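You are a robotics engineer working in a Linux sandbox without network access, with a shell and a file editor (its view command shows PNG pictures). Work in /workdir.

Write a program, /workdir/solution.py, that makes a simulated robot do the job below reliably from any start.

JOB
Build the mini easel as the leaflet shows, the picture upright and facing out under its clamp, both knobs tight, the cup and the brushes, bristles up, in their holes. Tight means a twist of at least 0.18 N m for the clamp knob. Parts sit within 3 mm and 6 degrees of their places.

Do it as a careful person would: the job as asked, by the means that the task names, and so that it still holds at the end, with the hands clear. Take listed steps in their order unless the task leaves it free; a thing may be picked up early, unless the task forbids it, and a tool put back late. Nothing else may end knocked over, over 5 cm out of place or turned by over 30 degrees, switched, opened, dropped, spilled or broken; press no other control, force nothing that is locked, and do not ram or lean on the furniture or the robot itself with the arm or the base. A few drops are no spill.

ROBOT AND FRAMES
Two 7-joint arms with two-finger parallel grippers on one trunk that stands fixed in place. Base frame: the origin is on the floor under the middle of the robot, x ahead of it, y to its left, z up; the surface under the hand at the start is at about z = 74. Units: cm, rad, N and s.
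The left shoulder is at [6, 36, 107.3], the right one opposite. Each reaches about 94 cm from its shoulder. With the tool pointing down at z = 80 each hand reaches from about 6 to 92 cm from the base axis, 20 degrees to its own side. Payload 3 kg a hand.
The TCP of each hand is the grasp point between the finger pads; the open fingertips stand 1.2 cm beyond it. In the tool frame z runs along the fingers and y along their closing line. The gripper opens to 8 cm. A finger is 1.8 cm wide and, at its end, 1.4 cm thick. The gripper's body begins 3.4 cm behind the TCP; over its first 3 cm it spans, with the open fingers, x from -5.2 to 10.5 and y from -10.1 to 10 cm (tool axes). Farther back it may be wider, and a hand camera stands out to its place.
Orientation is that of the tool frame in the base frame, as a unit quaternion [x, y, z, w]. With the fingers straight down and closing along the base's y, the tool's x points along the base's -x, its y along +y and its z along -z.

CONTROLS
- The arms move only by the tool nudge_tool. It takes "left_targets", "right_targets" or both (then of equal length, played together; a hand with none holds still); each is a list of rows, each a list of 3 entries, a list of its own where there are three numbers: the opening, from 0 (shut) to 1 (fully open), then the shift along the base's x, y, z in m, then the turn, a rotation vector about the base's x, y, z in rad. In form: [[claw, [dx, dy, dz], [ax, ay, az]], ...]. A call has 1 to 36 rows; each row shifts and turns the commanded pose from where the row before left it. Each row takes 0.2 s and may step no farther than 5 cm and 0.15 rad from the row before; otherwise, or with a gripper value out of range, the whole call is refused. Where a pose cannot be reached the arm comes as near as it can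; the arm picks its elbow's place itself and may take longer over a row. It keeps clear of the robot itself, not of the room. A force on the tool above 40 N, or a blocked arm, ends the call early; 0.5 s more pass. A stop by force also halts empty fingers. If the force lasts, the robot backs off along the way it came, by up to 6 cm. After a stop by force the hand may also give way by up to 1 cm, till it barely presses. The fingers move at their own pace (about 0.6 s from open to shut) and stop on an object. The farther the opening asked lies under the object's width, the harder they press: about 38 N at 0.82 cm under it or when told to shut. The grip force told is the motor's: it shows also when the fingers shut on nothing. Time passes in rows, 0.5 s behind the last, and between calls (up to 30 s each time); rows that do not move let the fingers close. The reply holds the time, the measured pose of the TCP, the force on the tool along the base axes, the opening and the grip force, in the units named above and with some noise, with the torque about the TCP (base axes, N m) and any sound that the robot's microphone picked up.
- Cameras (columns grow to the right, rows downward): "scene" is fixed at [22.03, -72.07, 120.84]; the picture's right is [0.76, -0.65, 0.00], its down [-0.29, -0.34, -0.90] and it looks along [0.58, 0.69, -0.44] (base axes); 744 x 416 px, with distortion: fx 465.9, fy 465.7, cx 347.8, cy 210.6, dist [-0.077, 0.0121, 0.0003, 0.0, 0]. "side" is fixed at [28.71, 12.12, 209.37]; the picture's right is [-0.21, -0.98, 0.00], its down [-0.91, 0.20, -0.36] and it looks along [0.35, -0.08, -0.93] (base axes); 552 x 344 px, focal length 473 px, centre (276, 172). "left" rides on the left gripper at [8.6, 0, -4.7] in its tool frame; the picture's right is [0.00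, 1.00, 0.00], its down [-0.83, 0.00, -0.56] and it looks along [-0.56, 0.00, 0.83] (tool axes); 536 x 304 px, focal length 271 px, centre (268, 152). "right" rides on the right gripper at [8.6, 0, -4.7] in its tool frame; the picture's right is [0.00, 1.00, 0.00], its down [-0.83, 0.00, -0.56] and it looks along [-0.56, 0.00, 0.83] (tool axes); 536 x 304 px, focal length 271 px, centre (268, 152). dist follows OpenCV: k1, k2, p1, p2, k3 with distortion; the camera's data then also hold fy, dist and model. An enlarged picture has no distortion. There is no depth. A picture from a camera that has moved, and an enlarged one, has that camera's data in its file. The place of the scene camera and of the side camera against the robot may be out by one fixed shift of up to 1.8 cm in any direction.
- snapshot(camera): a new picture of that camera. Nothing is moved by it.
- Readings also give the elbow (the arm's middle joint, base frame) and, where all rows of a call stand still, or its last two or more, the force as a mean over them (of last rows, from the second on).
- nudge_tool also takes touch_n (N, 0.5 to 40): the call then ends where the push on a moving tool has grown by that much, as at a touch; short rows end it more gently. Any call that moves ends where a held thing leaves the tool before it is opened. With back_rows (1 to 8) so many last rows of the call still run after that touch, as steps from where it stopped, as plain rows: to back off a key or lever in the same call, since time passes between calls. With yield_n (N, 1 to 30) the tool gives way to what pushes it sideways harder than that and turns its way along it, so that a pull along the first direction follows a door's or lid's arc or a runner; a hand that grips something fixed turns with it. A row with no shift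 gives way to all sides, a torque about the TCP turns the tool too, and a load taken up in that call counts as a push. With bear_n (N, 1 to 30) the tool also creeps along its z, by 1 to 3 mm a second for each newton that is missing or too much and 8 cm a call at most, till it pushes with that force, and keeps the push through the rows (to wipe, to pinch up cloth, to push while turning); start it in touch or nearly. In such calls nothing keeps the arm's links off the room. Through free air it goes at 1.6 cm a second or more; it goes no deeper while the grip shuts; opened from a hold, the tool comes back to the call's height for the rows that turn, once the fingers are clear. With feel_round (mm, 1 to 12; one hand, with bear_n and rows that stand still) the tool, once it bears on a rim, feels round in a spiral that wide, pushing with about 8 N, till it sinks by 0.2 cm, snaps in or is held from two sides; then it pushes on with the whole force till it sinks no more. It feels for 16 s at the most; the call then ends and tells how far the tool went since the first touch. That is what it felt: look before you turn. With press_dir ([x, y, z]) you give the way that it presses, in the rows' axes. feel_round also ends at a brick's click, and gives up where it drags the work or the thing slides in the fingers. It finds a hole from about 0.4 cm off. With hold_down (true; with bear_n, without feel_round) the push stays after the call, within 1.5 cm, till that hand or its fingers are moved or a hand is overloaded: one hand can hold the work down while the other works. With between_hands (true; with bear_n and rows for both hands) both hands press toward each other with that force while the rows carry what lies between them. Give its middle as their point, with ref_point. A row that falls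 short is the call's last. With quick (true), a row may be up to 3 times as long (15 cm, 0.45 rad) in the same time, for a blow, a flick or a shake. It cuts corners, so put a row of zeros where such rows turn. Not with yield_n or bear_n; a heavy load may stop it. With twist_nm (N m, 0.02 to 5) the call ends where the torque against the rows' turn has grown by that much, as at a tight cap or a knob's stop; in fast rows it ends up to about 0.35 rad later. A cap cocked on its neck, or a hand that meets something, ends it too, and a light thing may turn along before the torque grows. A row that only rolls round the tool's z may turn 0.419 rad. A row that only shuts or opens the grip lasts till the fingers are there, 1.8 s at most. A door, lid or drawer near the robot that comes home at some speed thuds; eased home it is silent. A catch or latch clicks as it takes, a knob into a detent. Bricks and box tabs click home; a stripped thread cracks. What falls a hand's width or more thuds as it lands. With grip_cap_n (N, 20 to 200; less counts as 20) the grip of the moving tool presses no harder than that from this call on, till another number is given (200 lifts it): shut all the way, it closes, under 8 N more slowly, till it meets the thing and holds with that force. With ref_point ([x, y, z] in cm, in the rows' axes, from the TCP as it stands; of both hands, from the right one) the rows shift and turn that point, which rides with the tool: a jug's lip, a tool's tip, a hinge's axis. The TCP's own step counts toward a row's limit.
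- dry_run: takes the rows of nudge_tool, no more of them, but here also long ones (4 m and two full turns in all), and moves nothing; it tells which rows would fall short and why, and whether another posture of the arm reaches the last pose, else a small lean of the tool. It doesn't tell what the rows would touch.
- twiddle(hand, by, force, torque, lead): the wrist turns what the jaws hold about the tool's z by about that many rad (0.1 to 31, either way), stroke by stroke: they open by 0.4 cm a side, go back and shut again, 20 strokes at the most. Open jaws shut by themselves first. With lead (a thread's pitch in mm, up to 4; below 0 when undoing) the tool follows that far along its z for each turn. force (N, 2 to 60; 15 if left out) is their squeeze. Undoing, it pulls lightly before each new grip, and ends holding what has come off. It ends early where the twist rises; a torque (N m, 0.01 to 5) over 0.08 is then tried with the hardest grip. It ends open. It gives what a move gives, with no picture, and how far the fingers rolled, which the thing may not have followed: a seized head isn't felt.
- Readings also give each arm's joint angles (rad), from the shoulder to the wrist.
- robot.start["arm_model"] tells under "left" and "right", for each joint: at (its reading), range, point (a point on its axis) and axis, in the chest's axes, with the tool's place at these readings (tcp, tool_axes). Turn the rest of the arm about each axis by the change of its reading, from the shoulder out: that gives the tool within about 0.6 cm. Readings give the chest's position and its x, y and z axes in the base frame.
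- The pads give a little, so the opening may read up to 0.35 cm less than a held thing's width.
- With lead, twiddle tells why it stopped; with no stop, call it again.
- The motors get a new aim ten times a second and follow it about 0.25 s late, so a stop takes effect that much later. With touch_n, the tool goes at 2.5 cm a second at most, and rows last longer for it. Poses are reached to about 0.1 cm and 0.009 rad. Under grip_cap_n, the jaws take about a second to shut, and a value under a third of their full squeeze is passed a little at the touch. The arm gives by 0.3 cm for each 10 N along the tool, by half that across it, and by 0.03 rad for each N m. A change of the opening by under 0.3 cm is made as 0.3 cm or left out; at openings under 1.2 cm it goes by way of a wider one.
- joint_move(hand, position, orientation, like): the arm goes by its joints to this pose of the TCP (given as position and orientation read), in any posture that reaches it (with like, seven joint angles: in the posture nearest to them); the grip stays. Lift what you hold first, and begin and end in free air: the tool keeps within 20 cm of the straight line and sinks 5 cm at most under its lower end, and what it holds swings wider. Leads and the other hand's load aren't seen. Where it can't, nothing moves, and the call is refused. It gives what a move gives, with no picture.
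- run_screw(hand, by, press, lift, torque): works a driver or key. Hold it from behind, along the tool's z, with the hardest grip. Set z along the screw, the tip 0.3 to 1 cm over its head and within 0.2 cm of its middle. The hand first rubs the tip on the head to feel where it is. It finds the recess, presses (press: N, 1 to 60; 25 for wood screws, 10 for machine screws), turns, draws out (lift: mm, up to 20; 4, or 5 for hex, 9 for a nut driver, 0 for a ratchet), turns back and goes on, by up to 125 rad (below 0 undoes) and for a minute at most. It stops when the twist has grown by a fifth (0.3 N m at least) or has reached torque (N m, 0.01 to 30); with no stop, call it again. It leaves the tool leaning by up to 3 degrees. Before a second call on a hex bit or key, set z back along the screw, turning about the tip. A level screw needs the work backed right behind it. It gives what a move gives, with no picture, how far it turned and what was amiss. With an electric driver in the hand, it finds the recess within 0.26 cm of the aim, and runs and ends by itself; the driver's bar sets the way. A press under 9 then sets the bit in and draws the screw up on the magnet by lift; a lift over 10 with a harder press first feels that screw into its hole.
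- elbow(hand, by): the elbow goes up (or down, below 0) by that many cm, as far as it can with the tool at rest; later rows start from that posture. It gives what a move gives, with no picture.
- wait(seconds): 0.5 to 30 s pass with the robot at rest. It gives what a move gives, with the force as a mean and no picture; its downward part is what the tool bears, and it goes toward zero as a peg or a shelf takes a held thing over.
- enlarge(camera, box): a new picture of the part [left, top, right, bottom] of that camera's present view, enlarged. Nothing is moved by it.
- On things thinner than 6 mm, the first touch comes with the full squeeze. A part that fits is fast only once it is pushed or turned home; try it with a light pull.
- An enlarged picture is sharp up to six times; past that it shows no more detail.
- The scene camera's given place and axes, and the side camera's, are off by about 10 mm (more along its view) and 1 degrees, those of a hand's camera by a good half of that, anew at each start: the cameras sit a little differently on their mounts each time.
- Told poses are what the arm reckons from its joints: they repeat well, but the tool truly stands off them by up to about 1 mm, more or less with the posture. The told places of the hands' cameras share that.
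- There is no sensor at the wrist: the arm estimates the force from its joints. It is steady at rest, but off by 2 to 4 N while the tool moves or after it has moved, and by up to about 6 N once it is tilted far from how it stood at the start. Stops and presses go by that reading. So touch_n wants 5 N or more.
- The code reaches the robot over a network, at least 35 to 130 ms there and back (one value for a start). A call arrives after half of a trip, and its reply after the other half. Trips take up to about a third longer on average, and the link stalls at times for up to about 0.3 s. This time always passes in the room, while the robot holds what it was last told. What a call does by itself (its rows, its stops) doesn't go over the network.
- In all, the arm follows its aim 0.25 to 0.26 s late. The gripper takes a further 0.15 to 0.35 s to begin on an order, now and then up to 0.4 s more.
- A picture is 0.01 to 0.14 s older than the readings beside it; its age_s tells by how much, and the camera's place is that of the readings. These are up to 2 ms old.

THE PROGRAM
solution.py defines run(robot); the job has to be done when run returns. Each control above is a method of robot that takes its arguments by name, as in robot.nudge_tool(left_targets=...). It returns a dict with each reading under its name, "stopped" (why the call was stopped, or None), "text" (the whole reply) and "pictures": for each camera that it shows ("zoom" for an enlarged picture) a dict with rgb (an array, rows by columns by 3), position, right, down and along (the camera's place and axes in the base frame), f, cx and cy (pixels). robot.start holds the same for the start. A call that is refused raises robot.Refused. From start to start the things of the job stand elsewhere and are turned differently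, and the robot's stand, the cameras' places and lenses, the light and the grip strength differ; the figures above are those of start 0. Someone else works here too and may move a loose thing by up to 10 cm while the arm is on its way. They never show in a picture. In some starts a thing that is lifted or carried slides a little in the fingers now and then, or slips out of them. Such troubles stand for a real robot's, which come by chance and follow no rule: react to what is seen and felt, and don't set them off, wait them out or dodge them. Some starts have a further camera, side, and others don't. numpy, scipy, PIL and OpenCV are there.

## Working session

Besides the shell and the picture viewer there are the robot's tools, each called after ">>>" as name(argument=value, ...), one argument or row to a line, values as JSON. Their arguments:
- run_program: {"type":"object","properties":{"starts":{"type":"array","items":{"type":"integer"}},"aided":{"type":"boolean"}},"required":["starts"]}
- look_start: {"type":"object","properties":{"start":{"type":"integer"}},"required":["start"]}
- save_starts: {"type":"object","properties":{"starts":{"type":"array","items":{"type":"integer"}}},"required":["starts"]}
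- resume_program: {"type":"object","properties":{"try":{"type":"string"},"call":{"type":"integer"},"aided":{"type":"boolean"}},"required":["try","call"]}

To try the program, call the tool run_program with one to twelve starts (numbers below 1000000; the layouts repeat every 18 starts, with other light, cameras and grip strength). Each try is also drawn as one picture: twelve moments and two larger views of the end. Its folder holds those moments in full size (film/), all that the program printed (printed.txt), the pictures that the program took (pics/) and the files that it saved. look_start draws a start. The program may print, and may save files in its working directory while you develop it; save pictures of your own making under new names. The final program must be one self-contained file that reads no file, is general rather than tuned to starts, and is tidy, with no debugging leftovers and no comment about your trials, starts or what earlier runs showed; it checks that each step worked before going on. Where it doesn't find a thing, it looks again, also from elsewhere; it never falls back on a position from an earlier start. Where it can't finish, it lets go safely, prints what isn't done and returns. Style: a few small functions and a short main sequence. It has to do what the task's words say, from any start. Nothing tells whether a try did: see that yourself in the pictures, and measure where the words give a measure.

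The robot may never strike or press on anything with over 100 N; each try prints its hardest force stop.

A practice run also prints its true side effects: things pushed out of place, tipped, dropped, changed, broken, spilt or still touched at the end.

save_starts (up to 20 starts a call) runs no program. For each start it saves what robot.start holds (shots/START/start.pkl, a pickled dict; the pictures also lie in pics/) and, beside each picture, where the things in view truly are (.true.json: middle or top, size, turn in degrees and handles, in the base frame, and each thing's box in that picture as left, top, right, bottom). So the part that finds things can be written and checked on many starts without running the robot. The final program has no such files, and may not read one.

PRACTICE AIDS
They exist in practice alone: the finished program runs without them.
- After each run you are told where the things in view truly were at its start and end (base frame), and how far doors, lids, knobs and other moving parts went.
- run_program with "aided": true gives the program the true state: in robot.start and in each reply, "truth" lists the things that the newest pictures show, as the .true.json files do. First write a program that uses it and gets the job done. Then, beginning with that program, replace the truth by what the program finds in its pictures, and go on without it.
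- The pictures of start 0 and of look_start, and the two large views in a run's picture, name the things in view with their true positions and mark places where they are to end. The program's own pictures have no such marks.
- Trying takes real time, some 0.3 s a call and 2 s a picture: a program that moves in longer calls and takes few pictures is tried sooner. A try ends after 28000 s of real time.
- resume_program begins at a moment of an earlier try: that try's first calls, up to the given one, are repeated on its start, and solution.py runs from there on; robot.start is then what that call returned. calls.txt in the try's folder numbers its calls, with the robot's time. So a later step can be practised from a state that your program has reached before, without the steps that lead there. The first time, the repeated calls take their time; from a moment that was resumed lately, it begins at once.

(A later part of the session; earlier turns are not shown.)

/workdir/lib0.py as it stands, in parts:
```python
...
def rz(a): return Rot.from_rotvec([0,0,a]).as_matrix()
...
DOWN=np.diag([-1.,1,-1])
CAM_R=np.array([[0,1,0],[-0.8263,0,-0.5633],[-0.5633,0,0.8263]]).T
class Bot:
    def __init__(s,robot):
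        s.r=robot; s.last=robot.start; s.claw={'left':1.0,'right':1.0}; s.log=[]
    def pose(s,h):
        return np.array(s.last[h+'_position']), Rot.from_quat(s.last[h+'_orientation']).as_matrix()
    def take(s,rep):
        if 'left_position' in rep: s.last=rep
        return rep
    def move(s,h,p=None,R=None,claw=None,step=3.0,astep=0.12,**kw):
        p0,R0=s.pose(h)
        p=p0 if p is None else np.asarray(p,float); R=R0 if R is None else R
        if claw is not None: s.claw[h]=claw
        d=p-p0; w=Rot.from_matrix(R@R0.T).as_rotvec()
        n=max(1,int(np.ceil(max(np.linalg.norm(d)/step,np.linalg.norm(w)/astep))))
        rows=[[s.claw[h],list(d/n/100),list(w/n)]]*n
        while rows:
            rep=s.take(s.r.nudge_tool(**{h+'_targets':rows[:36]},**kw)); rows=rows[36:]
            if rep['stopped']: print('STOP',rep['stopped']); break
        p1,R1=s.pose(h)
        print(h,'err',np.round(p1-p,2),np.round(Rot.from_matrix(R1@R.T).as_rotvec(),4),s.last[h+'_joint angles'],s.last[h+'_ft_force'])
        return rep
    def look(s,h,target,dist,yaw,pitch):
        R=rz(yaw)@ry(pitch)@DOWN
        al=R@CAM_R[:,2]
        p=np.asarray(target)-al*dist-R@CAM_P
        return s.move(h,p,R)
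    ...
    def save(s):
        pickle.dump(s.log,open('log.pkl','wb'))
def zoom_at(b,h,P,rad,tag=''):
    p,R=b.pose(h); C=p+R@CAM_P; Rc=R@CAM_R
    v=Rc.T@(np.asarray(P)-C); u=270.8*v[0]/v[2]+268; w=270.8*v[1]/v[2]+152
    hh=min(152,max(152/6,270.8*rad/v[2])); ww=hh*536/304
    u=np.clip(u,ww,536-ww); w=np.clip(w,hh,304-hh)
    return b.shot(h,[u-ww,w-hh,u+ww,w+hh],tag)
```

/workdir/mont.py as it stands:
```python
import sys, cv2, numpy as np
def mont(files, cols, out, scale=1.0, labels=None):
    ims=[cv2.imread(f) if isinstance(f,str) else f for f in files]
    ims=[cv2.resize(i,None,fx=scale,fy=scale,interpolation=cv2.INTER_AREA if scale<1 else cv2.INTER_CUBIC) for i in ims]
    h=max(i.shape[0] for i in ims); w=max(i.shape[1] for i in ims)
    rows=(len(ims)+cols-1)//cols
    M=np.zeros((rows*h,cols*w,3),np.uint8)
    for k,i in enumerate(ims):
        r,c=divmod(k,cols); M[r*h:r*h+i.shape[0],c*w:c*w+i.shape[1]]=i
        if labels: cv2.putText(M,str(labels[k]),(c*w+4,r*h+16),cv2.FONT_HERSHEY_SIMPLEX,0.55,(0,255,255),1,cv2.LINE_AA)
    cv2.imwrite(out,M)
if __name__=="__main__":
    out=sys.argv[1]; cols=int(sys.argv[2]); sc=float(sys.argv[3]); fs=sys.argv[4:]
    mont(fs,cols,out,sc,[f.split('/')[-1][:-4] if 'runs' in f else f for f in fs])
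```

View /workdir/view/a.png

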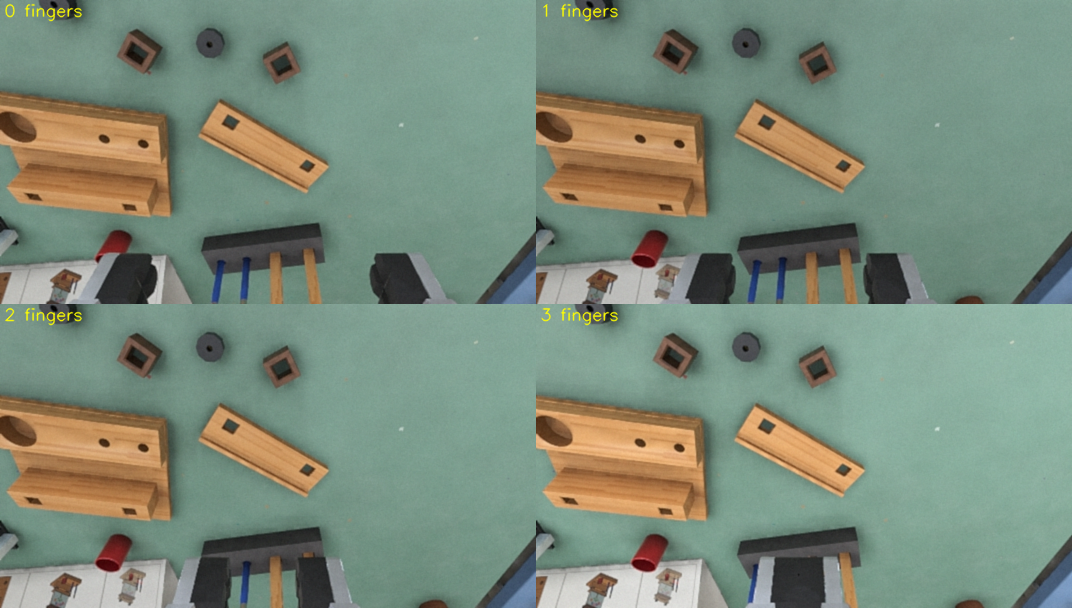

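```bash
cd /workdir
cat > vis0.py <<'EOF'
import numpy as np, cv2
from scipy.spatial.transform import Rotation as Rot
def turn(v): return Rot.from_rotvec(v).as_matrix()
def frame(p=(0,0,0),w=(0,0,0)):
    T=np.eye(4); T[:3,3]=p; T[:3,:3]=turn(w); return T
def apply(T,P): return np.asarray(P)@T[:3,:3].T+T[:3,3]
inv=np.linalg.inv
class Shape:
    def __init__(s,step=0.25): s.pts=np.zeros((0,3)); s.tan=np.zeros((0,3)); s.solids=[]; s.tubes=[]; s.counts=None; s.used=[]; s.step=step
    def line(s,a,b):
        a,b=np.asarray(a,float),np.asarray(b,float); L=np.linalg.norm(b-a)
        n=int(np.clip(L/s.step,2,30)) if s.counts is None else s.counts[len(s.used)]
        s.used.append(n)
        t=(np.arange(n)+1)/(n+1)
        s.pts=np.vstack([s.pts,a+t[:,None]*(b-a)]); s.tan=np.vstack([s.tan,np.tile((b-a)/L,(n,1))])
    def loop(s,P):
        for a,b in zip(P,np.roll(P,-1,0)): s.line(a,b)
    def square(s,c,wx,wy,T=np.eye(4)):
        s.loop(apply(T,np.array([[1,1,0],[-1,1,0],[-1,-1,0],[1,-1,0]])*[wx/2,wy/2,0]+c))
    def ring(s,c,r,T=np.eye(4),n=32):
        a=np.arange(n)*2*np.pi/n
        s.pts=np.vstack([s.pts,apply(T,np.c_[r*np.cos(a),r*np.sin(a),0*a]+c)]); s.tan=np.vstack([s.tan,np.c_[-np.sin(a),np.cos(a),0*a]@T[:3,:3].T])
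    def prism(s,poly,z0,z1,T=np.eye(4),low=True,top=True,sides=True):
        poly=np.asarray(poly,float); lo=apply(T,np.c_[poly,np.full(len(poly),z0)]); hi=apply(T,np.c_[poly,np.full(len(poly),z1)])
        if low: s.loop(lo)
        if top: s.loop(hi)
        if sides:
            for a,b in zip(lo,hi): s.line(a,b)
        up=T[:3,2]; N=np.cross(np.roll(lo,-1,0)-lo,up); N/=np.linalg.norm(N,axis=1)[:,None]
        s.solids.append((np.vstack([N,up,-up]),np.r_[(N*lo).sum(1),up@hi[0],-up@lo[0]]))
    def box(s,x,y,z,T=np.eye(4),**k):
        s.prism([(x[1],y[1]),(x[0],y[1]),(x[0],y[0]),(x[1],y[0])],z[0],z[1],T,**k)
    def tube(s,c,r,z0,z1,T=np.eye(4),r1=None,solid=True):
        s.tubes.append((apply(T,[c[0],c[1],z0]),apply(T,[c[0],c[1],z1]),r,r if r1 is None else r1))
        if solid:
            a=np.arange(16)*np.pi/8; q=min(r,r1 or r)
            s.prism(np.c_[np.cos(a),np.sin(a)]*q+c,z0,z1,T,low=False,top=False,sides=False)
    def samples(s,eye):
        P,Tn=[s.pts],[s.tan]
        for a,b,r0,r1 in s.tubes:
            ax=(b-a)/np.linalg.norm(b-a); e=eye-a; e=e-ax*(e@ax); d=np.linalg.norm(e); e/=d; side=np.cross(ax,e)
            t=(np.arange(12)+1)[:,None]/13
            for sg in(1,-1):
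                k=min(r0/d,0.99); n=e*k+sg*side*np.sqrt(1-k*k); A,B=a+r0*n,b+r1*n
                P.append(A+t*(B-A)); Tn.append(np.tile((B-A)/np.linalg.norm(B-A),(12,1)))
        return np.vstack(P),np.vstack(Tn)
    def hides(s,P,eye,eps=0.03):
        hid=np.zeros(len(P),bool); D=eye-P
        for N,o in s.solids:
            num=(o-eps)-P@N.T; den=D@N.T
            with np.errstate(divide='ignore',invalid='ignore'): t=num/den
            t0=np.where(den<0,t,0).max(1); t1=np.where(den>0,t,1).min(1)
            hid|=(t0<t1)&~((den==0)&(num<0)).any(1)
        return hid
class View:
    def __init__(s,p):
        s.raw=p; s.f=p['f']; s.c=np.array([p['cx'],p['cy']])-0.5; s.hand=p.get('hand')
        s.T=np.eye(4); s.T[:3,:3]=Rot.from_matrix(np.array([p['right'],p['down'],p['along']]).T).as_matrix(); s.T[:3,3]=p['position']
        s.img=cv2.GaussianBlur(np.sqrt(p['rgb'].astype('f4')/255),(0,0),0.7)
    def pix(s,Q): return s.f*Q[...,:2]/Q[...,2:]+s.c
    def search(s,uv,n,reach):
        k=int(np.ceil(reach))+2; d=np.arange(-k,k+1,0.5); t=np.c_[-n[:,1],n[:,0]]
        prof=0
        for a in(-2,0,2):
            G=(uv+a*t)[:,None]+d[None,:,None]*n[:,None]
            prof=prof+cv2.remap(s.img,G[...,0].astype('f4'),G[...,1].astype('f4'),cv2.INTER_LINEAR,borderMode=cv2.BORDER_REPLICATE)/3
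        g=np.linalg.norm(prof[:,4:]-prof[:,:-4],axis=2); d=d[2:-2]
        peak=np.zeros_like(g,bool); peak[:,1:-1]=(g[:,1:-1]>=g[:,2:])&(g[:,1:-1]>g[:,:-2])
        sc=np.where(peak,np.sqrt(g)*np.exp(-0.5*(d/reach)**2*2),0); j=np.clip(sc.argmax(1),1,len(d)-2); i=np.arange(len(j))
        a,b,c=g[i,j-1],g[i,j],g[i,j+1]
        off=d[j]+0.5*np.clip(0.5*(a-c)/np.minimum(a-2*b+c,-1e-9),-1,1)
        return off,np.where(sc.max(1)>0,b,0)
def fit(model,x0,views,reaches=(0.8,0.5,0.3,0.2,0.12,0.08,0.06),prior=None,verbose=True,minpx=2.0):
    """model(x)->(shape, fn(view)->T cam<-part)"""
    x=np.array(x0,float)
    for reach in reaches:
        sh,pose=model(x); obs=[]
        for v in views:
            T=pose(v); eye=inv(T)[:3,3]; P,Tn=sh.samples(eye); Q=apply(T,P); uv=v.pix(Q)
            un=(uv+0.5-v.c-0.5)/v.f*270.8+[268,152]
            ok=(Q[:,2]>1)&(uv>3).all(1)&(uv<[532,300]).all(1)&~sh.hides(P,eye)&((un[:,1]<248))
            if ok.sum()<3: continue
            idx=np.flatnonzero(ok); t=v.pix(apply(T,P[ok]+0.01*Tn[ok]))-uv[ok]; t/=np.linalg.norm(t,axis=1)[:,None]; n=np.c_[-t[:,1],t[:,0]]
            px=max(minpx,reach*v.f/np.median(Q[ok,2]))
            off,g=v.search(uv[ok],n,px)
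            obs.append((v,idx,uv[ok]+off[:,None]*n,n,np.clip((g-0.015)/0.06,0,1),px))
        def res(x):
            sh,pose=model(x); out=[]
            for v,idx,m,n,w,px in obs:
                T=pose(v); P,_=sh.samples(inv(T)[:3,3]); out.append(((v.pix(apply(T,P[idx]))-m)*n).sum(1))
            return np.concatenate(out)
        W=np.concatenate([o[4] for o in obs]); S=np.concatenate([np.full(len(o[4]),o[5]/3) for o in obs])
        r=res(x); J=np.array([(res(x+1e-5*e)-r)/1e-5 for e in np.eye(len(x))]).T
        dx=np.zeros(len(x)); Pm=np.diag(1/np.asarray(prior)**2) if prior is not None else 1e-6*np.eye(len(x))
        for it in range(8):
            e=r+J@dx; w=W/(1+(e/S)**2)**2/S**2
            H=J.T@(J*w[:,None])+Pm
            dx=np.linalg.solve(H,-J.T@(w*r)-Pm@(x-x0))
        x=x+dx
    e=res(x); good=(W>0.3)&(np.abs(e)<2)
    if verbose: print('n',len(e),'good',good.mean().round(2),'rms',np.sqrt(np.mean(e[good]**2)).round(3))
    return x,np.sqrt(np.diag(inv(H))),obs
def draw(model,x,v,k=2):
    sh,pose=model(x); T=pose(v); eye=inv(T)[:3,3]; P,_=sh.samples(eye); uv=v.pix(apply(T,P[~sh.hides(P,eye)]))
    im=cv2.resize(v.raw['rgb'][...,::-1],None,fx=k,fy=k,interpolation=cv2.INTER_CUBIC)
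    for u in uv:
        if np.abs(u).max()<3000: cv2.circle(im,tuple(np.round(((u+0.5)*k-0.5)*8).astype(int)),10,(255,0,255),-1,cv2.LINE_AA,3)
    return im
EOF
cat > geo1.py <<'EOF'
from vis0 import *
import pickle
from mont import mont
np.set_printoptions(precision=4,suppress=True,linewidth=150)
L=pickle.load(open('runs/003_start1/log.pkl','rb'))+pickle.load(open('runs/004_start1/log.pkl','rb'))
V=[View(p) for p in L if p['tag']=='base']
G=dict(x=63.1,y=-3.7,yaw=np.radians(-99),z=74,c0=0,c1=0,c2=0,c3=0,c4=0,c5=0,hp=1.2,ht=3.2,yt=-3.25,tilt=np.radians(10),sy=3.7,sz=5.1,bx=8.4,by0=-1.6,by1=1.6,sp=6,sw=1.65,sd=0.15,cupx=6.5,cupy=-5.9,cupr=2.1,b1=-7.7,b2=-3.2,by=-5.9,br=0.65,px=10,py=8.75,foot=0.1)
names=list(G); counts=[None]
def model(x):
    g=type('g',(),dict(zip(names,x)))
    s=Shape(); s.counts=counts[0]
    s.box((-g.px,g.px),(-g.py,g.py),(g.foot,g.hp))
    s.box((-g.px,g.px),(-g.py,g.yt),(g.hp,g.ht),low=False)
    B=frame((0,g.sy,g.sz),(-g.tilt,0,0))
    s.box((-g.bx,g.bx),(g.by0,g.by1),(-3.5,0),B,low=False)
    for sx in(-1,1): s.square([sx*g.sp,0,-0.02],g.sw,g.sw,B)
    s.ring([g.cupx,g.cupy,g.ht],g.cupr); s.ring([g.b1,g.by,g.ht],g.br); s.ring([g.b2,g.by,g.ht],g.br)
    counts[0]=s.used
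    T=frame((g.x,g.y,g.z),(0,0,g.yaw)); D=frame(x[4:7],x[7:10])
    return s,lambda v: inv(v.T@D)@T
if __name__=='__main__':
    x0=np.array(list(G.values())); pr=np.full(len(x0),0.3); pr[3]=1e-4; pr[7:10]=0.02; pr[2]=0.03
    pr0=np.full(len(x0),1e-4); pr0[:10]=pr[:10]
    x,sd,obs=fit(model,x0,V[:10],(1.0,0.8,0.6,0.4,0.3),prior=pr0)
    x,sd,obs=fit(model,x,V,(0.5,0.4,0.3,0.2,0.2,0.12,0.08,0.06),prior=pr)
    print({n:round(float(a),4) for n,a in zip(names,x)})
    mont([draw(model,x,V[i]) for i in (0,2,5,7,11,15,19,21,23)],3,'view/a.png',0.6)
EOF
time python3 geo1.py
```

```text
n 4924 good 0.7 rms 0.97
n 6436 good 0.92 rms 0.73
{'x': 63.1118, 'y': -3.6031, 'yaw': -1.7334, 'z': 74.0, 'c0': 0.4138, 'c1': 0.2323, 'c2': -0.5221, 'c3': 0.009, 'c4': 0.0052, 'c5': -0.0123, 'hp': 1.375, 'ht': 3.4625, 'yt': -3.2902, 'tilt': 0.1572, 'sy': 3.3731, 'sz': 5.2051, 'bx': 8.5466, 'by0': -1.6959, 'by1': 1.705, 'sp': 6.0269, 'sw': 1.6215, 'sd': 0.15, 'cupx': 6.2289, 'cupy': -5.9594, 'cupr': 2.0685, 'b1': -8.0237, 'b2': -3.5115, 'by': -5.9681, 'br': 0.6348, 'px': 10.0118, 'py': 8.7529, 'foot': 0.4099}
real	0m2.282s
user	0m3.471s
sys	0m0.232s
```

View /workdir/view/a.png

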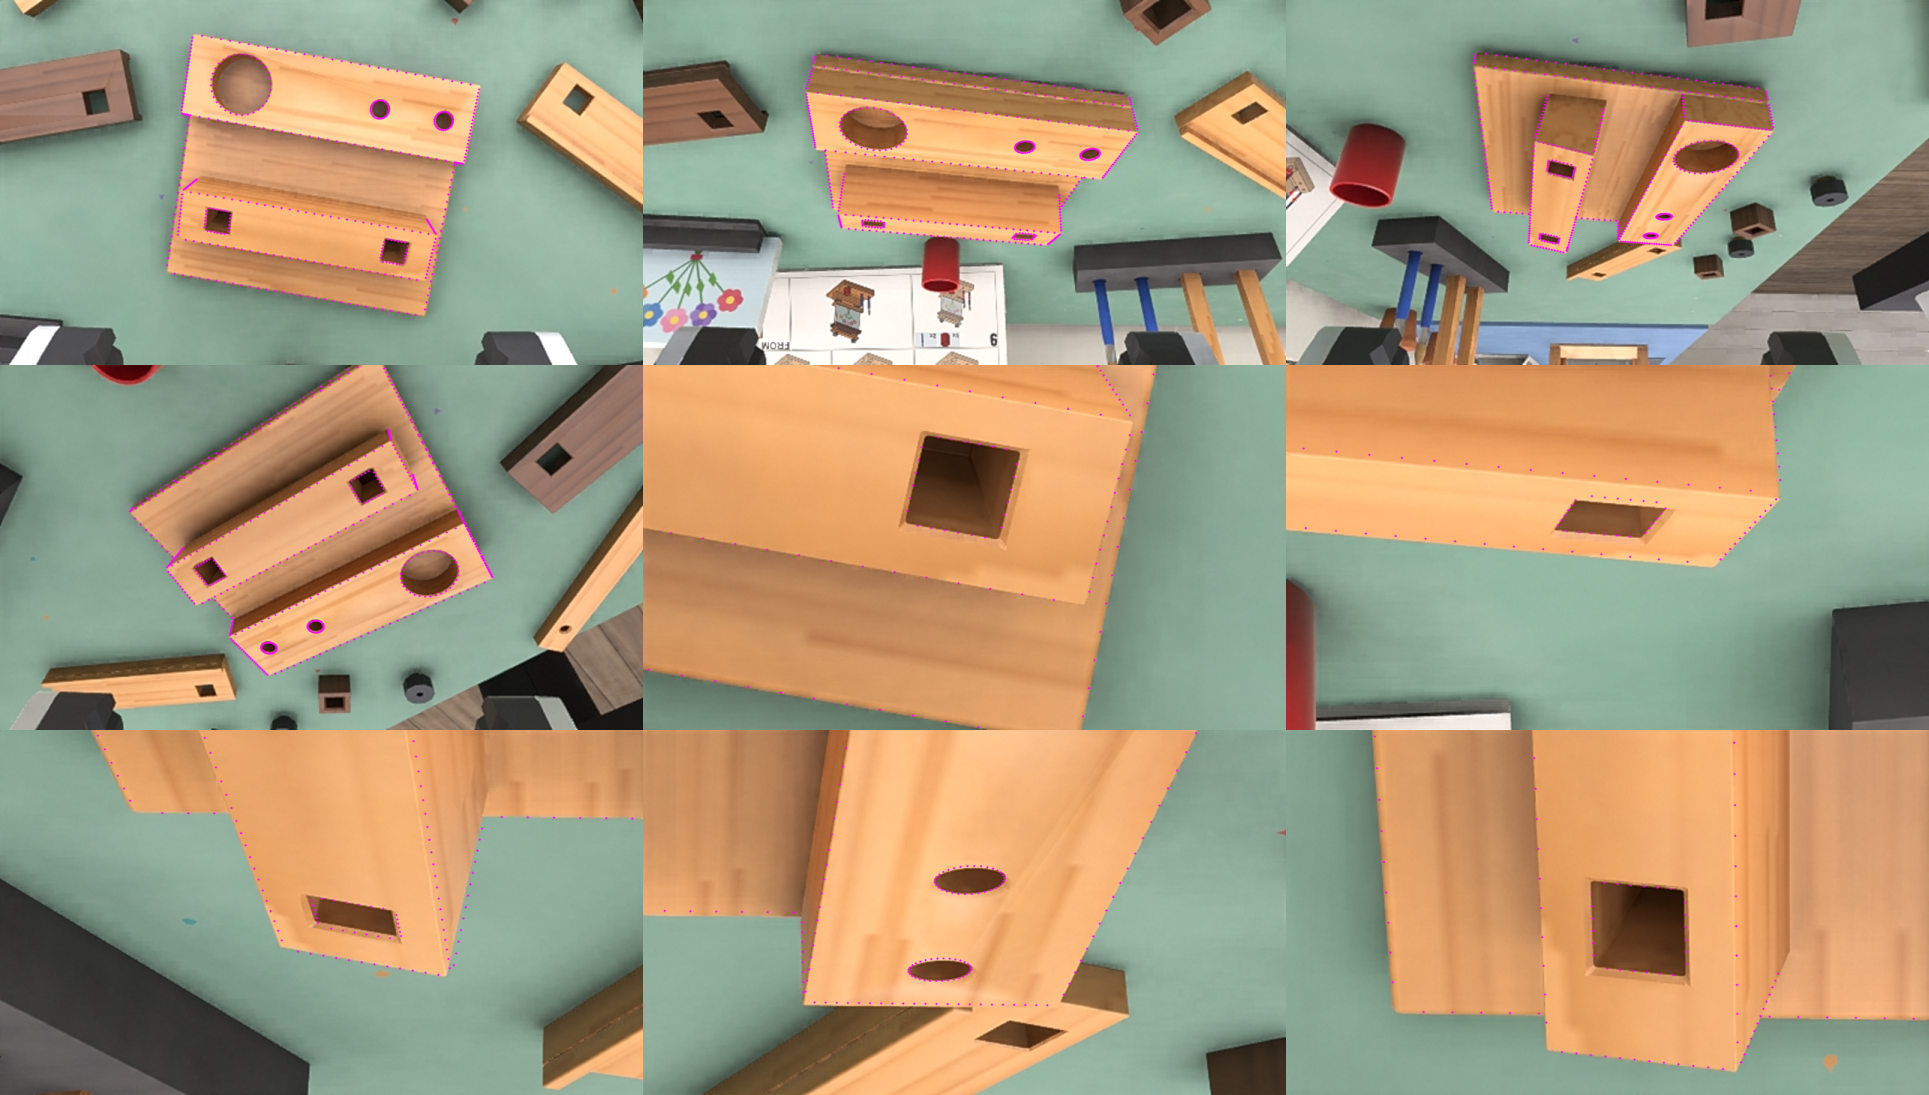

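```bash
cd /workdir; python3 - <<'EOF'
s=open('lib0.py').read()
s=s.replace("s.log=[]\n","s.log=[]; s.cmd={h:s.pose(h) for h in s.claw}\n",1)
s=s.replace("        p0,R0=s.pose(h)\n","        p0,R0=s.cmd[h]\n")
s=s.replace("        p1,R1=s.pose(h)\n","        p1,R1=s.pose(h); s.cmd[h]=(p,R)\n        if rep['stopped'] or np.linalg.norm(p1-p)>0.5: s.cmd[h]=(p1,R1); print('resync',rep['text'][:300])\n")
s=s.replace("        print(h,'err'","        if s.verbose: print(h,'err'").replace("class Bot:\n","class Bot:\n    verbose=False\n")
open('lib0.py','w').write(s)
EOF
cat > e4.py <<'EOF'
def run(robot):
    b=Bot(robot)
    T={}
    for t in robot.start['truth']: T.setdefault(t['name'],[]).append(t)
    c=np.array(T['easel base'][0]['centre']); Rb=rz(np.radians(T['easel base'][0]['yaw']))
    for h,o,sg in(('right','left',1),('left','right',-1)):
        b.move(o,[40,45*sg,112],DOWN)
        for yaw,pitch,d in [(0,0.5,30),(0,0,30),(0,-0.3,32),(-0.7,0,30),(-0.7,0.45,28),(0.7,0.4,30),(0.8,0,24),(1.57,0,30),(1.57,-0.4,32),(1.57,0.5,28),(2.3,0,30),(2.3,0.4,30),(1.0,0,40),(0.3,0.2,22)]:
            b.look(h,c,d,yaw*sg,pitch)
            b.take(robot.wait(seconds=0.5))
            zoom_at(b,h,c,12,'base')
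            for s in(1,-1): zoom_at(b,h,c+Rb@[6*s,0,1],7,'half')
    b.save()
EOF
cat lib0.py e4.py > solution.py
```

```text
(no output)
```

>>> run_program(
  starts=[2],
  aided=true,
)

```text
start 2: the program ran to its end; ended at 104 s after 142 calls; force stops 0; side effects: none; picture: runs/006_start2/film.png
truly, at the start (base frame, cm): easel base middle [49.5, 8.2, 76.7], turned -85.0 degrees; easel post middle [57.6, 44.0, 85.7], turned -76.0 degrees; spacer block middle [34.4, -4.3, 75.1], turned -88.0 degrees; stubby brush middle [60.2, 33.8, 81.1], turned -76.0 degrees; easel post middle [59.0, 38.7, 85.7], turned -76.0 degrees; spacer block middle [66.0, 19.6, 75.1], turned -120.0 degrees; stubby brush middle [61.2, 29.4, 81.1], turned -76.0 degrees; canvas ledge middle [41.4, 34.8, 74.9], turned 171.0 degrees; posy canvas middle [61.0, -20.9, 80.1], turned -89.0 degrees; canvas clamp middle [47.6, -19.2, 74.8], turned -116.0 degrees; top rail middle [32.4, -20.9, 74.6], turned 128.0 degrees; dipping cup middle [36.2, 25.8, 76.4], turned 90.0 degrees; clamp knob middle [63.6, 1.3, 74.9], turned -50.0 degrees; clamp knob middle [64.9, -5.0, 74.9], turned 171.0 degrees; parts holder middle [59.4, 36.7, 75.5], turned -76.0 degrees; canvas holder middle [61.0, -20.9, 75.3], turned -89.0 degrees
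truly, at the end (base frame, cm): easel base middle [49.5, 8.2, 76.7], turned -85.0 degrees; easel post middle [57.6, 44.0, 85.7], turned -76.0 degrees; spacer block middle [34.4, -4.3, 75.1], turned -88.0 degrees; stubby brush middle [60.2, 33.8, 81.1], turned -76.0 degrees; easel post middle [59.0, 38.7, 85.7], turned -76.0 degrees; spacer block middle [66.0, 19.6, 75.1], turned -120.0 degrees; stubby brush middle [61.2, 29.4, 81.1], turned -76.0 degrees; canvas ledge middle [41.4, 34.8, 74.9], turned 171.0 degrees; posy canvas middle [61.0, -20.9, 80.1], turned -89.0 degrees; canvas clamp middle [47.6, -19.2, 74.8], turned -116.0 degrees; top rail middle [32.4, -20.9, 74.6], turned 128.0 degrees; dipping cup middle [36.2, 25.8, 76.4], turned 90.0 degrees; clamp knob middle [63.6, 1.3, 74.9], turned -50.0 degrees; clamp knob middle [64.9, -5.0, 74.9], turned 171.0 degrees; parts holder middle [59.4, 36.7, 75.5], turned -76.0 degrees; canvas holder middle [61.0, -20.9, 75.3], turned -89.0 degrees
```

```bash
cd /workdir; cat runs/006_start2/printed.txt | cut -c1-200; cat > geo2.py <<'EOF'
from vis0 import *
import pickle, geo1
from scipy.optimize import least_squares
np.set_printoptions(precision=3,suppress=True,linewidth=150)
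L=pickle.load(open('runs/006_start2/log.pkl','rb'))
V=[View(p) for p in L]
G=dict(geo1.G); G.update(x=49.5,y=8.2,yaw=np.radians(-85),hp=1.4,ht=3.45,yt=-3.29,tilt=0.157,sy=3.37,sz=5.2,bx=8.5,by0=-1.7,by1=1.7,sw=1.63,cupx=6.23,cupy=-5.96,cupr=2.07,b1=-8,b2=-3.5,by=-5.96,br=0.635,foot=0.4)
x0=np.array(list(G.values())); pr=np.full(len(x0),1e-5); pr[:3]=[.3,.3,.03]; pr[4:7]=1; pr[7:10]=0.02
out={}
for h in('right','left'):
    W=[v for v in V if v.hand==h]
    x,sd,_=fit(geo1.model,x0,W[::3],(1.0,0.8,0.6,0.4,0.3,0.2,0.1),prior=pr); print(h,x[:10])
    ng=len(W)//3
    for i,v in enumerate(W): v.g=i//3
    def model(y):
        xx=x.copy(); xx[10:]=y[:len(x)-10]
        s,pose=geo1.model(xx); E=y[len(x)-10:].reshape(-1,6)
        return s,lambda v: pose(v)@frame(E[v.g,:3],E[v.g,3:])
    y0=np.r_[x[10:],np.zeros(ng*6)]; p2=np.r_[np.full(len(x)-10,0.2),np.tile([.2,.2,.2,.01,.01,.01],ng)]
    p2[geo1.names.index('px')-10]=1e-4
    y,sd,obs=fit(model,y0,W,(0.2,0.12,0.08,0.06,0.05),prior=p2)
    print({n:round(float(a),3) for n,a in zip(geo1.names[10:],y)})
    s,pose=model(y)
    out[h]=[(v.T,v.raw['tool'],pose(v),v.raw['q']) for v in W[1::3]]
pickle.dump(out,open('he.pkl','wb'))
EOF
time python3 geo2.py
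cat > geo3.py <<'EOF'
from vis0 import *
import pickle
from scipy.optimize import least_squares
np.set_printoptions(precision=3,suppress=True,linewidth=150)
out=pickle.load(open('he.pkl','rb'))
M=np.eye(4); M[:3,:3]=Rot.from_rotvec([-0.468,-0.468,1.519]).as_matrix(); M[:3,3]=[8.58,0,-4.8]
for h in out:
  for mode in 'ab':
    def cams():
        for Tc,(p,R),X,q in out[h]:
            if mode=='b':
                Tc=Tc.copy(); Tc[:3,3]=p+Tc[:3,:3]@M[:3,:3].T@M[:3,3]
            yield Tc,X
    def res(x):
        B=frame(x[:3],x[3:6]); D=frame(x[6:9],x[9:12]); r=[]
        for Tc,X in cams():
            E=Tc@D@X; r.append(np.r_[apply(E,[0,0,3])-apply(B,[0,0,3]),20*Rot.from_matrix(E[:3,:3]@B[:3,:3].T).as_rotvec()])
        return np.ravel(r)
    s=least_squares(res,[49.5,8.2,74,0,0,-1.48,0,0,0,0,0,0]); r=s.fun.reshape(-1,6)
    print(h,mode,s.x,'rms pos',r[:,:3].std(0),'rot',r[:,3:].std(0)/20*1000)
    if mode=='a': print(np.c_[r[:,:3],r[:,3:]*50,[Tc[:3,3]-p-Tc[:3,:3]@M[:3,:3].T@M[:3,3] for Tc,(p,R),X,q in out[h]]])
EOF
python3 geo3.py
```

```text
n 6460 good 0.96 rms 0.458
right [49.526  8.35  -1.48  74.    -0.706  0.276  0.666 -0.003 -0.004  0.003]
n 13782 good 0.96 rms 0.396
{'hp': 1.403, 'ht': 3.444, 'yt': -3.274, 'tilt': 0.166, 'sy': 3.361, 'sz': 5.214, 'bx': 8.514, 'by0': -1.689, 'by1': 1.72, 'sp': 6.01, 'sw': 1.621, 'sd': 0.15, 'cupx': 6.219, 'cupy': -5.968, 'cupr': 2.067, 'b1': -8.011, 'b2': -3.501, 'by': -5.971, 'br': 0.638, 'px': 10.0, 'py': 8.735, 'foot': 0.398}
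n 6662 good 0.96 rms 0.555
left [49.489  8.341 -1.479 74.     0.458 -0.563 -0.976 -0.002 -0.002 -0.004]
n 14480 good 0.96 rms 0.434
{'hp': 1.399, 'ht': 3.446, 'yt': -3.255, 'tilt': 0.167, 'sy': 3.371, 'sz': 5.208, 'bx': 8.511, 'by0': -1.701, 'by1': 1.716, 'sp': 6.006, 'sw': 1.587, 'sd': 0.15, 'cupx': 6.194, 'cupy': -5.958, 'cupr': 2.051, 'b1': -8.02, 'b2': -3.512, 'by': -5.958, 'br': 0.619, 'px': 10.0, 'py': 8.737, 'foot': 0.415}
right a [49.522  8.352 73.994  0.003 -0.001 -1.479 -0.709  0.226  0.671 -0.004 -0.003  0.002] rms pos [0.015 0.02  0.027] rot [0.726 1.338 0.354]
[[ 0.008 -0.    -0.003 -0.571  0.117 -0.272 -0.01   0.075  0.084]
 [ 0.01   0.001  0.024 -0.52   1.235 -0.316  0.019  0.059  0.078]
 [-0.027  0.035  0.024 -0.107 -2.799  0.202  0.008  0.069  0.053]
 [-0.001  0.02   0.004  0.488  1.395  0.033  0.005  0.049  0.054]
 [-0.01  -0.018 -0.002 -0.125 -0.888 -0.335 -0.048  0.059  0.059]
 [-0.    -0.007 -0.016 -0.2    0.208  0.084 -0.014  0.036  0.045]
 [-0.018 -0.029  0.045 -0.031  1.544 -0.028 -0.022  0.047  0.073]
 [ 0.011 -0.017 -0.008  0.871 -0.747 -0.543  0.007  0.011  0.038]
 [ 0.016  0.003  0.025  1.066 -0.939  0.125 -0.     0.085  0.047]
 [-0.012 -0.002 -0.014 -1.322 -1.114  0.253  0.011  0.028  0.058]
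 [-0.016  0.008 -0.06   0.835  1.784 -0.301  0.011  0.008  0.034]
 [ 0.016 -0.022 -0.033 -1.278 -1.661  0.096  0.036  0.013  0.035]
 [ 0.027  0.041 -0.016  0.672  1.227  0.972  0.009  0.066  0.018]
 [-0.003 -0.013  0.03   0.223  0.639  0.029  0.006  0.053  0.067]]
right b [49.511  8.304 73.887  0.003 -0.001 -1.479 -0.702  0.188  0.714 -0.004 -0.003  0.002] rms pos [0.014 0.02  0.019] rot [0.725 1.34  0.354]
left a [49.481  8.339 73.913  0.002 -0.001 -1.479  0.447 -0.581 -0.894 -0.001 -0.002 -0.004] rms pos [0.015 0.016 0.027] rot [0.939 1.185 0.439]
[[-0.011  0.002 -0.014  0.097 -0.003  0.076 -0.012  0.096 -0.045]
 [ 0.009  0.022  0.004  0.656  1.081  0.431  0.061  0.115 -0.005]
 [-0.011  0.023  0.027  1.054 -3.107  0.823  0.056  0.103 -0.008]
 [-0.003 -0.022 -0.007 -0.455  0.801 -0.266  0.016  0.102 -0.045]
 [ 0.023 -0.017 -0.005 -0.542 -0.636 -0.123  0.032  0.081 -0.004]
 [ 0.008  0.005 -0.01   0.799 -0.357  0.113  0.031  0.12  -0.013]
 [-0.02   0.013  0.035  0.357  1.626 -0.071  0.046  0.087 -0.011]
 [ 0.002  0.007 -0.     0.061 -0.124 -0.314  0.046  0.082 -0.032]
 [-0.008  0.004  0.013 -1.716 -0.01  -0.749  0.039  0.084 -0.016]
 [ 0.013  0.003  0.009  0.378 -1.218  0.461  0.077  0.101  0.001]
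 [-0.026 -0.032 -0.075 -1.611  1.544  0.635  0.042  0.083 -0.059]
 [ 0.009  0.008  0.023  1.801 -0.563 -0.089  0.038  0.106 -0.009]
 [-0.01   0.006 -0.024 -0.11   0.907 -0.519  0.038  0.102 -0.02 ]
 [ 0.024 -0.022  0.025 -0.769  0.057 -0.409  0.034  0.086 -0.013]]
left b [49.444  8.247 73.885  0.002 -0.001 -1.479  0.455 -0.604 -0.851 -0.001 -0.002 -0.004] rms pos [0.016 0.015 0.019] rot [0.935 1.184 0.438]
real	0m7.341s
user	0m10.124s
sys	0m0.395s
```

```bash
cd /workdir
cat > geo4.py <<'EOF'
from vis0 import *
import pickle
from mont import mont
np.set_printoptions(precision=3,suppress=True,linewidth=150)
L=pickle.load(open('runs/004_start1/log.pkl','rb'))
ims=[]
def run(tags,G,pose0,build,fixed,D0,show=(1,),sel=None,r0=(1.0,0.8,0.6,0.4,0.3,0.2),free=0.1):
    V=[View(p) for i,p in enumerate(L) if (p['tag'] in tags if sel is None else i in sel)]
    keys=[]; 
    for v in V:
        k=tuple(v.raw['tool'][0]); 
        if k not in keys: keys.append(k)
        v.g=keys.index(k)
    names=list(G); counts=[None]; n=len(G)
    def model(x):
        g=type('g',(),dict(zip(names,x[10:10+n]))); s=Shape(0.15); s.counts=counts[0]; build(s,g); counts[0]=s.used
        T=frame(x[:3],(0,0,x[3])); D=frame(x[4:7],x[7:10]); E=x[10+n:].reshape(-1,6)
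        return s,lambda v: inv(v.T@D)@T@frame(E[v.g,:3],E[v.g,3:])
    x=np.r_[pose0,D0,list(G.values()),np.zeros(6*len(keys))]
    cam=[1,1,1,.01,.01,.01] if not np.any(D0) else [.05]*3+[.001]*3
    pr=np.r_[.2,.2,.02,.03,cam,np.full(n+6*len(keys),1e-5)]
    x,_,_=fit(model,x,V,r0,prior=pr,verbose=False)
    pr[10:10+n]=[1e-5 if k in fixed else 0.2 for k in names]; pr[10+n:]=np.tile([free]*3+[.002]*3,len(keys))
    x,_,_=fit(model,x,V,(0.25,0.2,0.15,0.1,0.08,0.05,0.04,0.03),prior=pr)
    print(tags,x[:10],{k:round(float(a),3) for k,a in zip(names,x[10:])})
    for i in show: ims.append(draw(model,x,V[i]))
    return x[4:10]
DR=[0.4138,0.2323,-0.5221,0.009,0.0052,-0.0123]
def ledge(s,g):
    s.box((-g.l,g.l),(g.y0,g.y1),(0,g.h)); s.box((-g.l,g.l),(g.y0,g.yl),(g.h,g.hl),low=False)
    for k in(1,-1): s.square([k*g.sp,g.hy,g.h-0.02],g.wx,g.wy)
DL=run(['ledge'],dict(l=8.5,y0=-2.6,y1=2.6,h=1.1,yl=-2.1,hl=1.9,sp=6,hy=1.0,wx=1.7,wy=1.7),[61,20,74,np.radians(56)],ledge,['l','y1'],[0]*6,(1,5))
def clamp(s,g):
    s.box((-g.l,g.l),(g.y0,g.y1),(g.b,g.h)); s.box((-g.l,g.l),(g.y0,g.yl),(0,g.b),top=False);s.box((-g.l,g.l),(g.yb,g.y1),(0,g.b),top=False)
    for k in(1,-1): s.square([k*g.sp,g.hy,g.h-0.02],g.wx,g.wy)
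run(['clamp'],dict(l=8.5,y0=-2.55,y1=2.55,b=0.5,h=1.7,yl=-2.1,yb=2.1,sp=6,hy=0.9,wx=1.7,wy=1.7),[57.7,-25.8,74,np.radians(-80)],clamp,['l','y1'],DR,(1,7))
def rail(s,g):
    s.box((-g.l,g.l),(-g.w,g.w),(0,g.h))
    for k in(1,-1): s.ring([k*g.sp,0,g.h],g.r); s.ring([k*g.sp,0,g.h-g.d],g.r2)
run(['rail'],dict(l=8.5,w=1.2,h=1.2,sp=6,r=0.52,r2=0.37,d=0.15),[45.4,-18.6,74,np.radians(-56)],rail,['l'],DR,(1,))
def spacer(s,g):
    s.box((-g.w,g.w),(-g.w,g.w),(0,g.h)); s.square([0,0,g.h],g.a,g.a); s.square([0,0,g.h-g.d],g.b,g.b)
    s.solids=[]; s.box((-g.w,g.w),(-g.w,g.w),(0,g.h-.25),low=False,top=False,sides=False)
run(['spacer'],dict(w=1.5,h=2.2,a=2.0,b=1.68,d=0.16),[48.4,6.7,74,np.radians(-40)],spacer,[],DL,(1,),r0=(.5,.4,.3,.2))
def knob(s,g):
    a=np.arange(10)*np.pi/5
    s.prism(np.c_[np.cos(a),np.sin(a)]*g.r,g.b,g.h); s.ring([0,0,g.h],g.hole); s.ring([0,0,0],g.rb)
run(['knob'],dict(r=1.4,b=0.5,h=1.9,hole=0.33,rb=0.8),[43.9,0.1,74,np.radians(-143)],knob,[],DL,(2,),sel=[2,5,8,11],r0=(.5,.4,.3,.2))
def cup(s,g):
    s.tube((0,0),g.r,0,g.h); s.ring([0,0,g.h],g.r); s.ring([0,0,g.h],g.ri); s.ring([0,0,0],g.rb)
run(['cup'],dict(r=2,h=4.8,ri=1.8,rb=1.9),[79.8,-5.5,74,0],cup,[],DR,(0,),sel=[65,67,69],r0=(.5,.4,.3,.2))
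def canvas(s,g):
    s.box((-g.l,g.l),(-g.t,g.t),(g.z0,g.z1)); s.box((-g.hl,g.hl),(-g.hw,g.hw),(0,g.h0)); s.box((-g.hl,g.hl),(-g.w1,-g.w0),(g.h0,g.h1),low=False); s.box((-g.hl,g.hl),(g.w0,g.w1),(g.h0,g.h1),low=False)
run(['canvas'],dict(l=7.5,t=0.8,z0=0.6,z1=11.6,hl=6,hw=3.5,h0=0.6,h1=2.6,w0=0.9,w1=2.0),[77.4,-29.9,74,np.radians(-95)],canvas,[],DR,(0,1),r0=(.5,.4,.3,.2))
def holder(s,g):
    s.box((-g.l,g.l),(-g.w,g.w),(0,g.h))
    for x in(g.p1,g.p2):
        s.box((x-g.pw,x+g.pw),(-g.pw,g.pw),(g.h,g.pz),top=False,low=False); s.square([x,0,g.pt],g.tw,g.tw); s.tube((x,0),g.sr,g.pt,g.sz); s.ring([x,0,g.sz],0.2,n=12)
    for x in(g.b1,g.b2):
        s.tube((x,0),g.br,g.h,7); s.ring([x,0,g.fz],g.fr,n=16); s.tube((x,0),g.fr,g.fz,g.fz+1.5)
run(['post','brush','holder'],dict(l=10,w=3.5,h=3,p1=-7.5,p2=-2,pw=0.8,pz=20,pt=20.9,tw=1.3,sr=0.28,sz=23.1,b1=3,b2=7.5,br=0.6,fz=9.5,fr=0.45),[81.4,19.4,74,np.radians(-79)],holder,[],DL,(0,2,5,10),r0=(.5,.4,.3,.2))
mont(ims,4,'view/a.png',0.45)
EOF
time python3 geo4.py
```

```text
n 2468 good 0.96 rms 0.54
['ledge'] [61.018 20.032 73.965  0.971  0.366 -0.34  -0.119  0.    -0.008  0.006] {'l': 8.5, 'y0': -2.597, 'y1': 2.6, 'h': 1.157, 'yl': -2.031, 'hl': 1.833, 'sp': 6.005, 'hy': 1.0, 'wx': 1.682, 'wy': 1.681}
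n 2377 good 0.94 rms 0.593
['clamp'] [ 57.684 -25.68   73.975  -1.392   0.432   0.151  -0.383   0.011   0.005  -0.014] {'l': 8.5, 'y0': -2.577, 'y1': 2.55, 'b': 0.415, 'h': 1.609, 'yl': -2.06, 'yb': 2.046, 'sp': 6.012, 'hy': 0.844, 'wx': 1.66, 'wy': 1.694}
n 1209 good 0.89 rms 0.563
['rail'] [ 45.326 -18.562  74.096  -0.972   0.387   0.188  -0.488   0.008   0.006  -0.013] {'l': 8.5, 'w': 1.199, 'h': 1.167, 'sp': 6.055, 'r': 0.498, 'r2': 0.37, 'd': 0.15}
n 1043 good 0.89 rms 0.564
['spacer'] [48.433  6.693 73.997 -0.699  0.341 -0.3   -0.196 -0.001 -0.009  0.006] {'w': 1.496, 'h': 2.169, 'a': 1.996, 'b': 1.687, 'd': 0.126}
n 662 good 0.55 rms 0.775
['knob'] [43.834  0.099 73.997 -2.407  0.322 -0.359 -0.128 -0.002 -0.008  0.006] {'r': 1.395, 'b': 0.594, 'h': 1.908, 'hole': 0.326, 'rb': 0.812}
n 264 good 0.86 rms 0.667
['cup'] [79.802 -5.334 74.019  0.     0.449  0.202 -0.558  0.009  0.006 -0.013] {'r': 1.999, 'h': 4.859, 'ri': 1.786, 'rb': 1.9}
n 1496 good 0.99 rms 0.515
['canvas'] [ 77.529 -29.802  73.997  -1.655   0.444   0.207  -0.384   0.009   0.006  -0.013] {'l': 7.505, 't': 0.799, 'z0': 0.596, 'z1': 11.57, 'hl': 6.005, 'hw': 3.516, 'h0': 0.515, 'h1': 2.487, 'w0': 0.889, 'w1': 2.092}
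n 5291 good 0.85 rms 0.634
['post', 'brush', 'holder'] [81.495 19.345 74.053 -1.392  0.261 -0.243 -0.154 -0.    -0.006  0.007] {'l': 10.009, 'w': 3.498, 'h': 2.9, 'p1': -7.511, 'p2': -1.997, 'pw': 0.808, 'pz': 20.0, 'pt': 21.181, 'tw': 1.241, 'sr': 0.136, 'sz': 23.1, 'b1': 3.006, 'b2': 7.524, 'br': 0.601, 'fz': 9.846, 'fr': 0.497}
real	0m12.700s
user	0m18.991s
sys	0m0.152s
```

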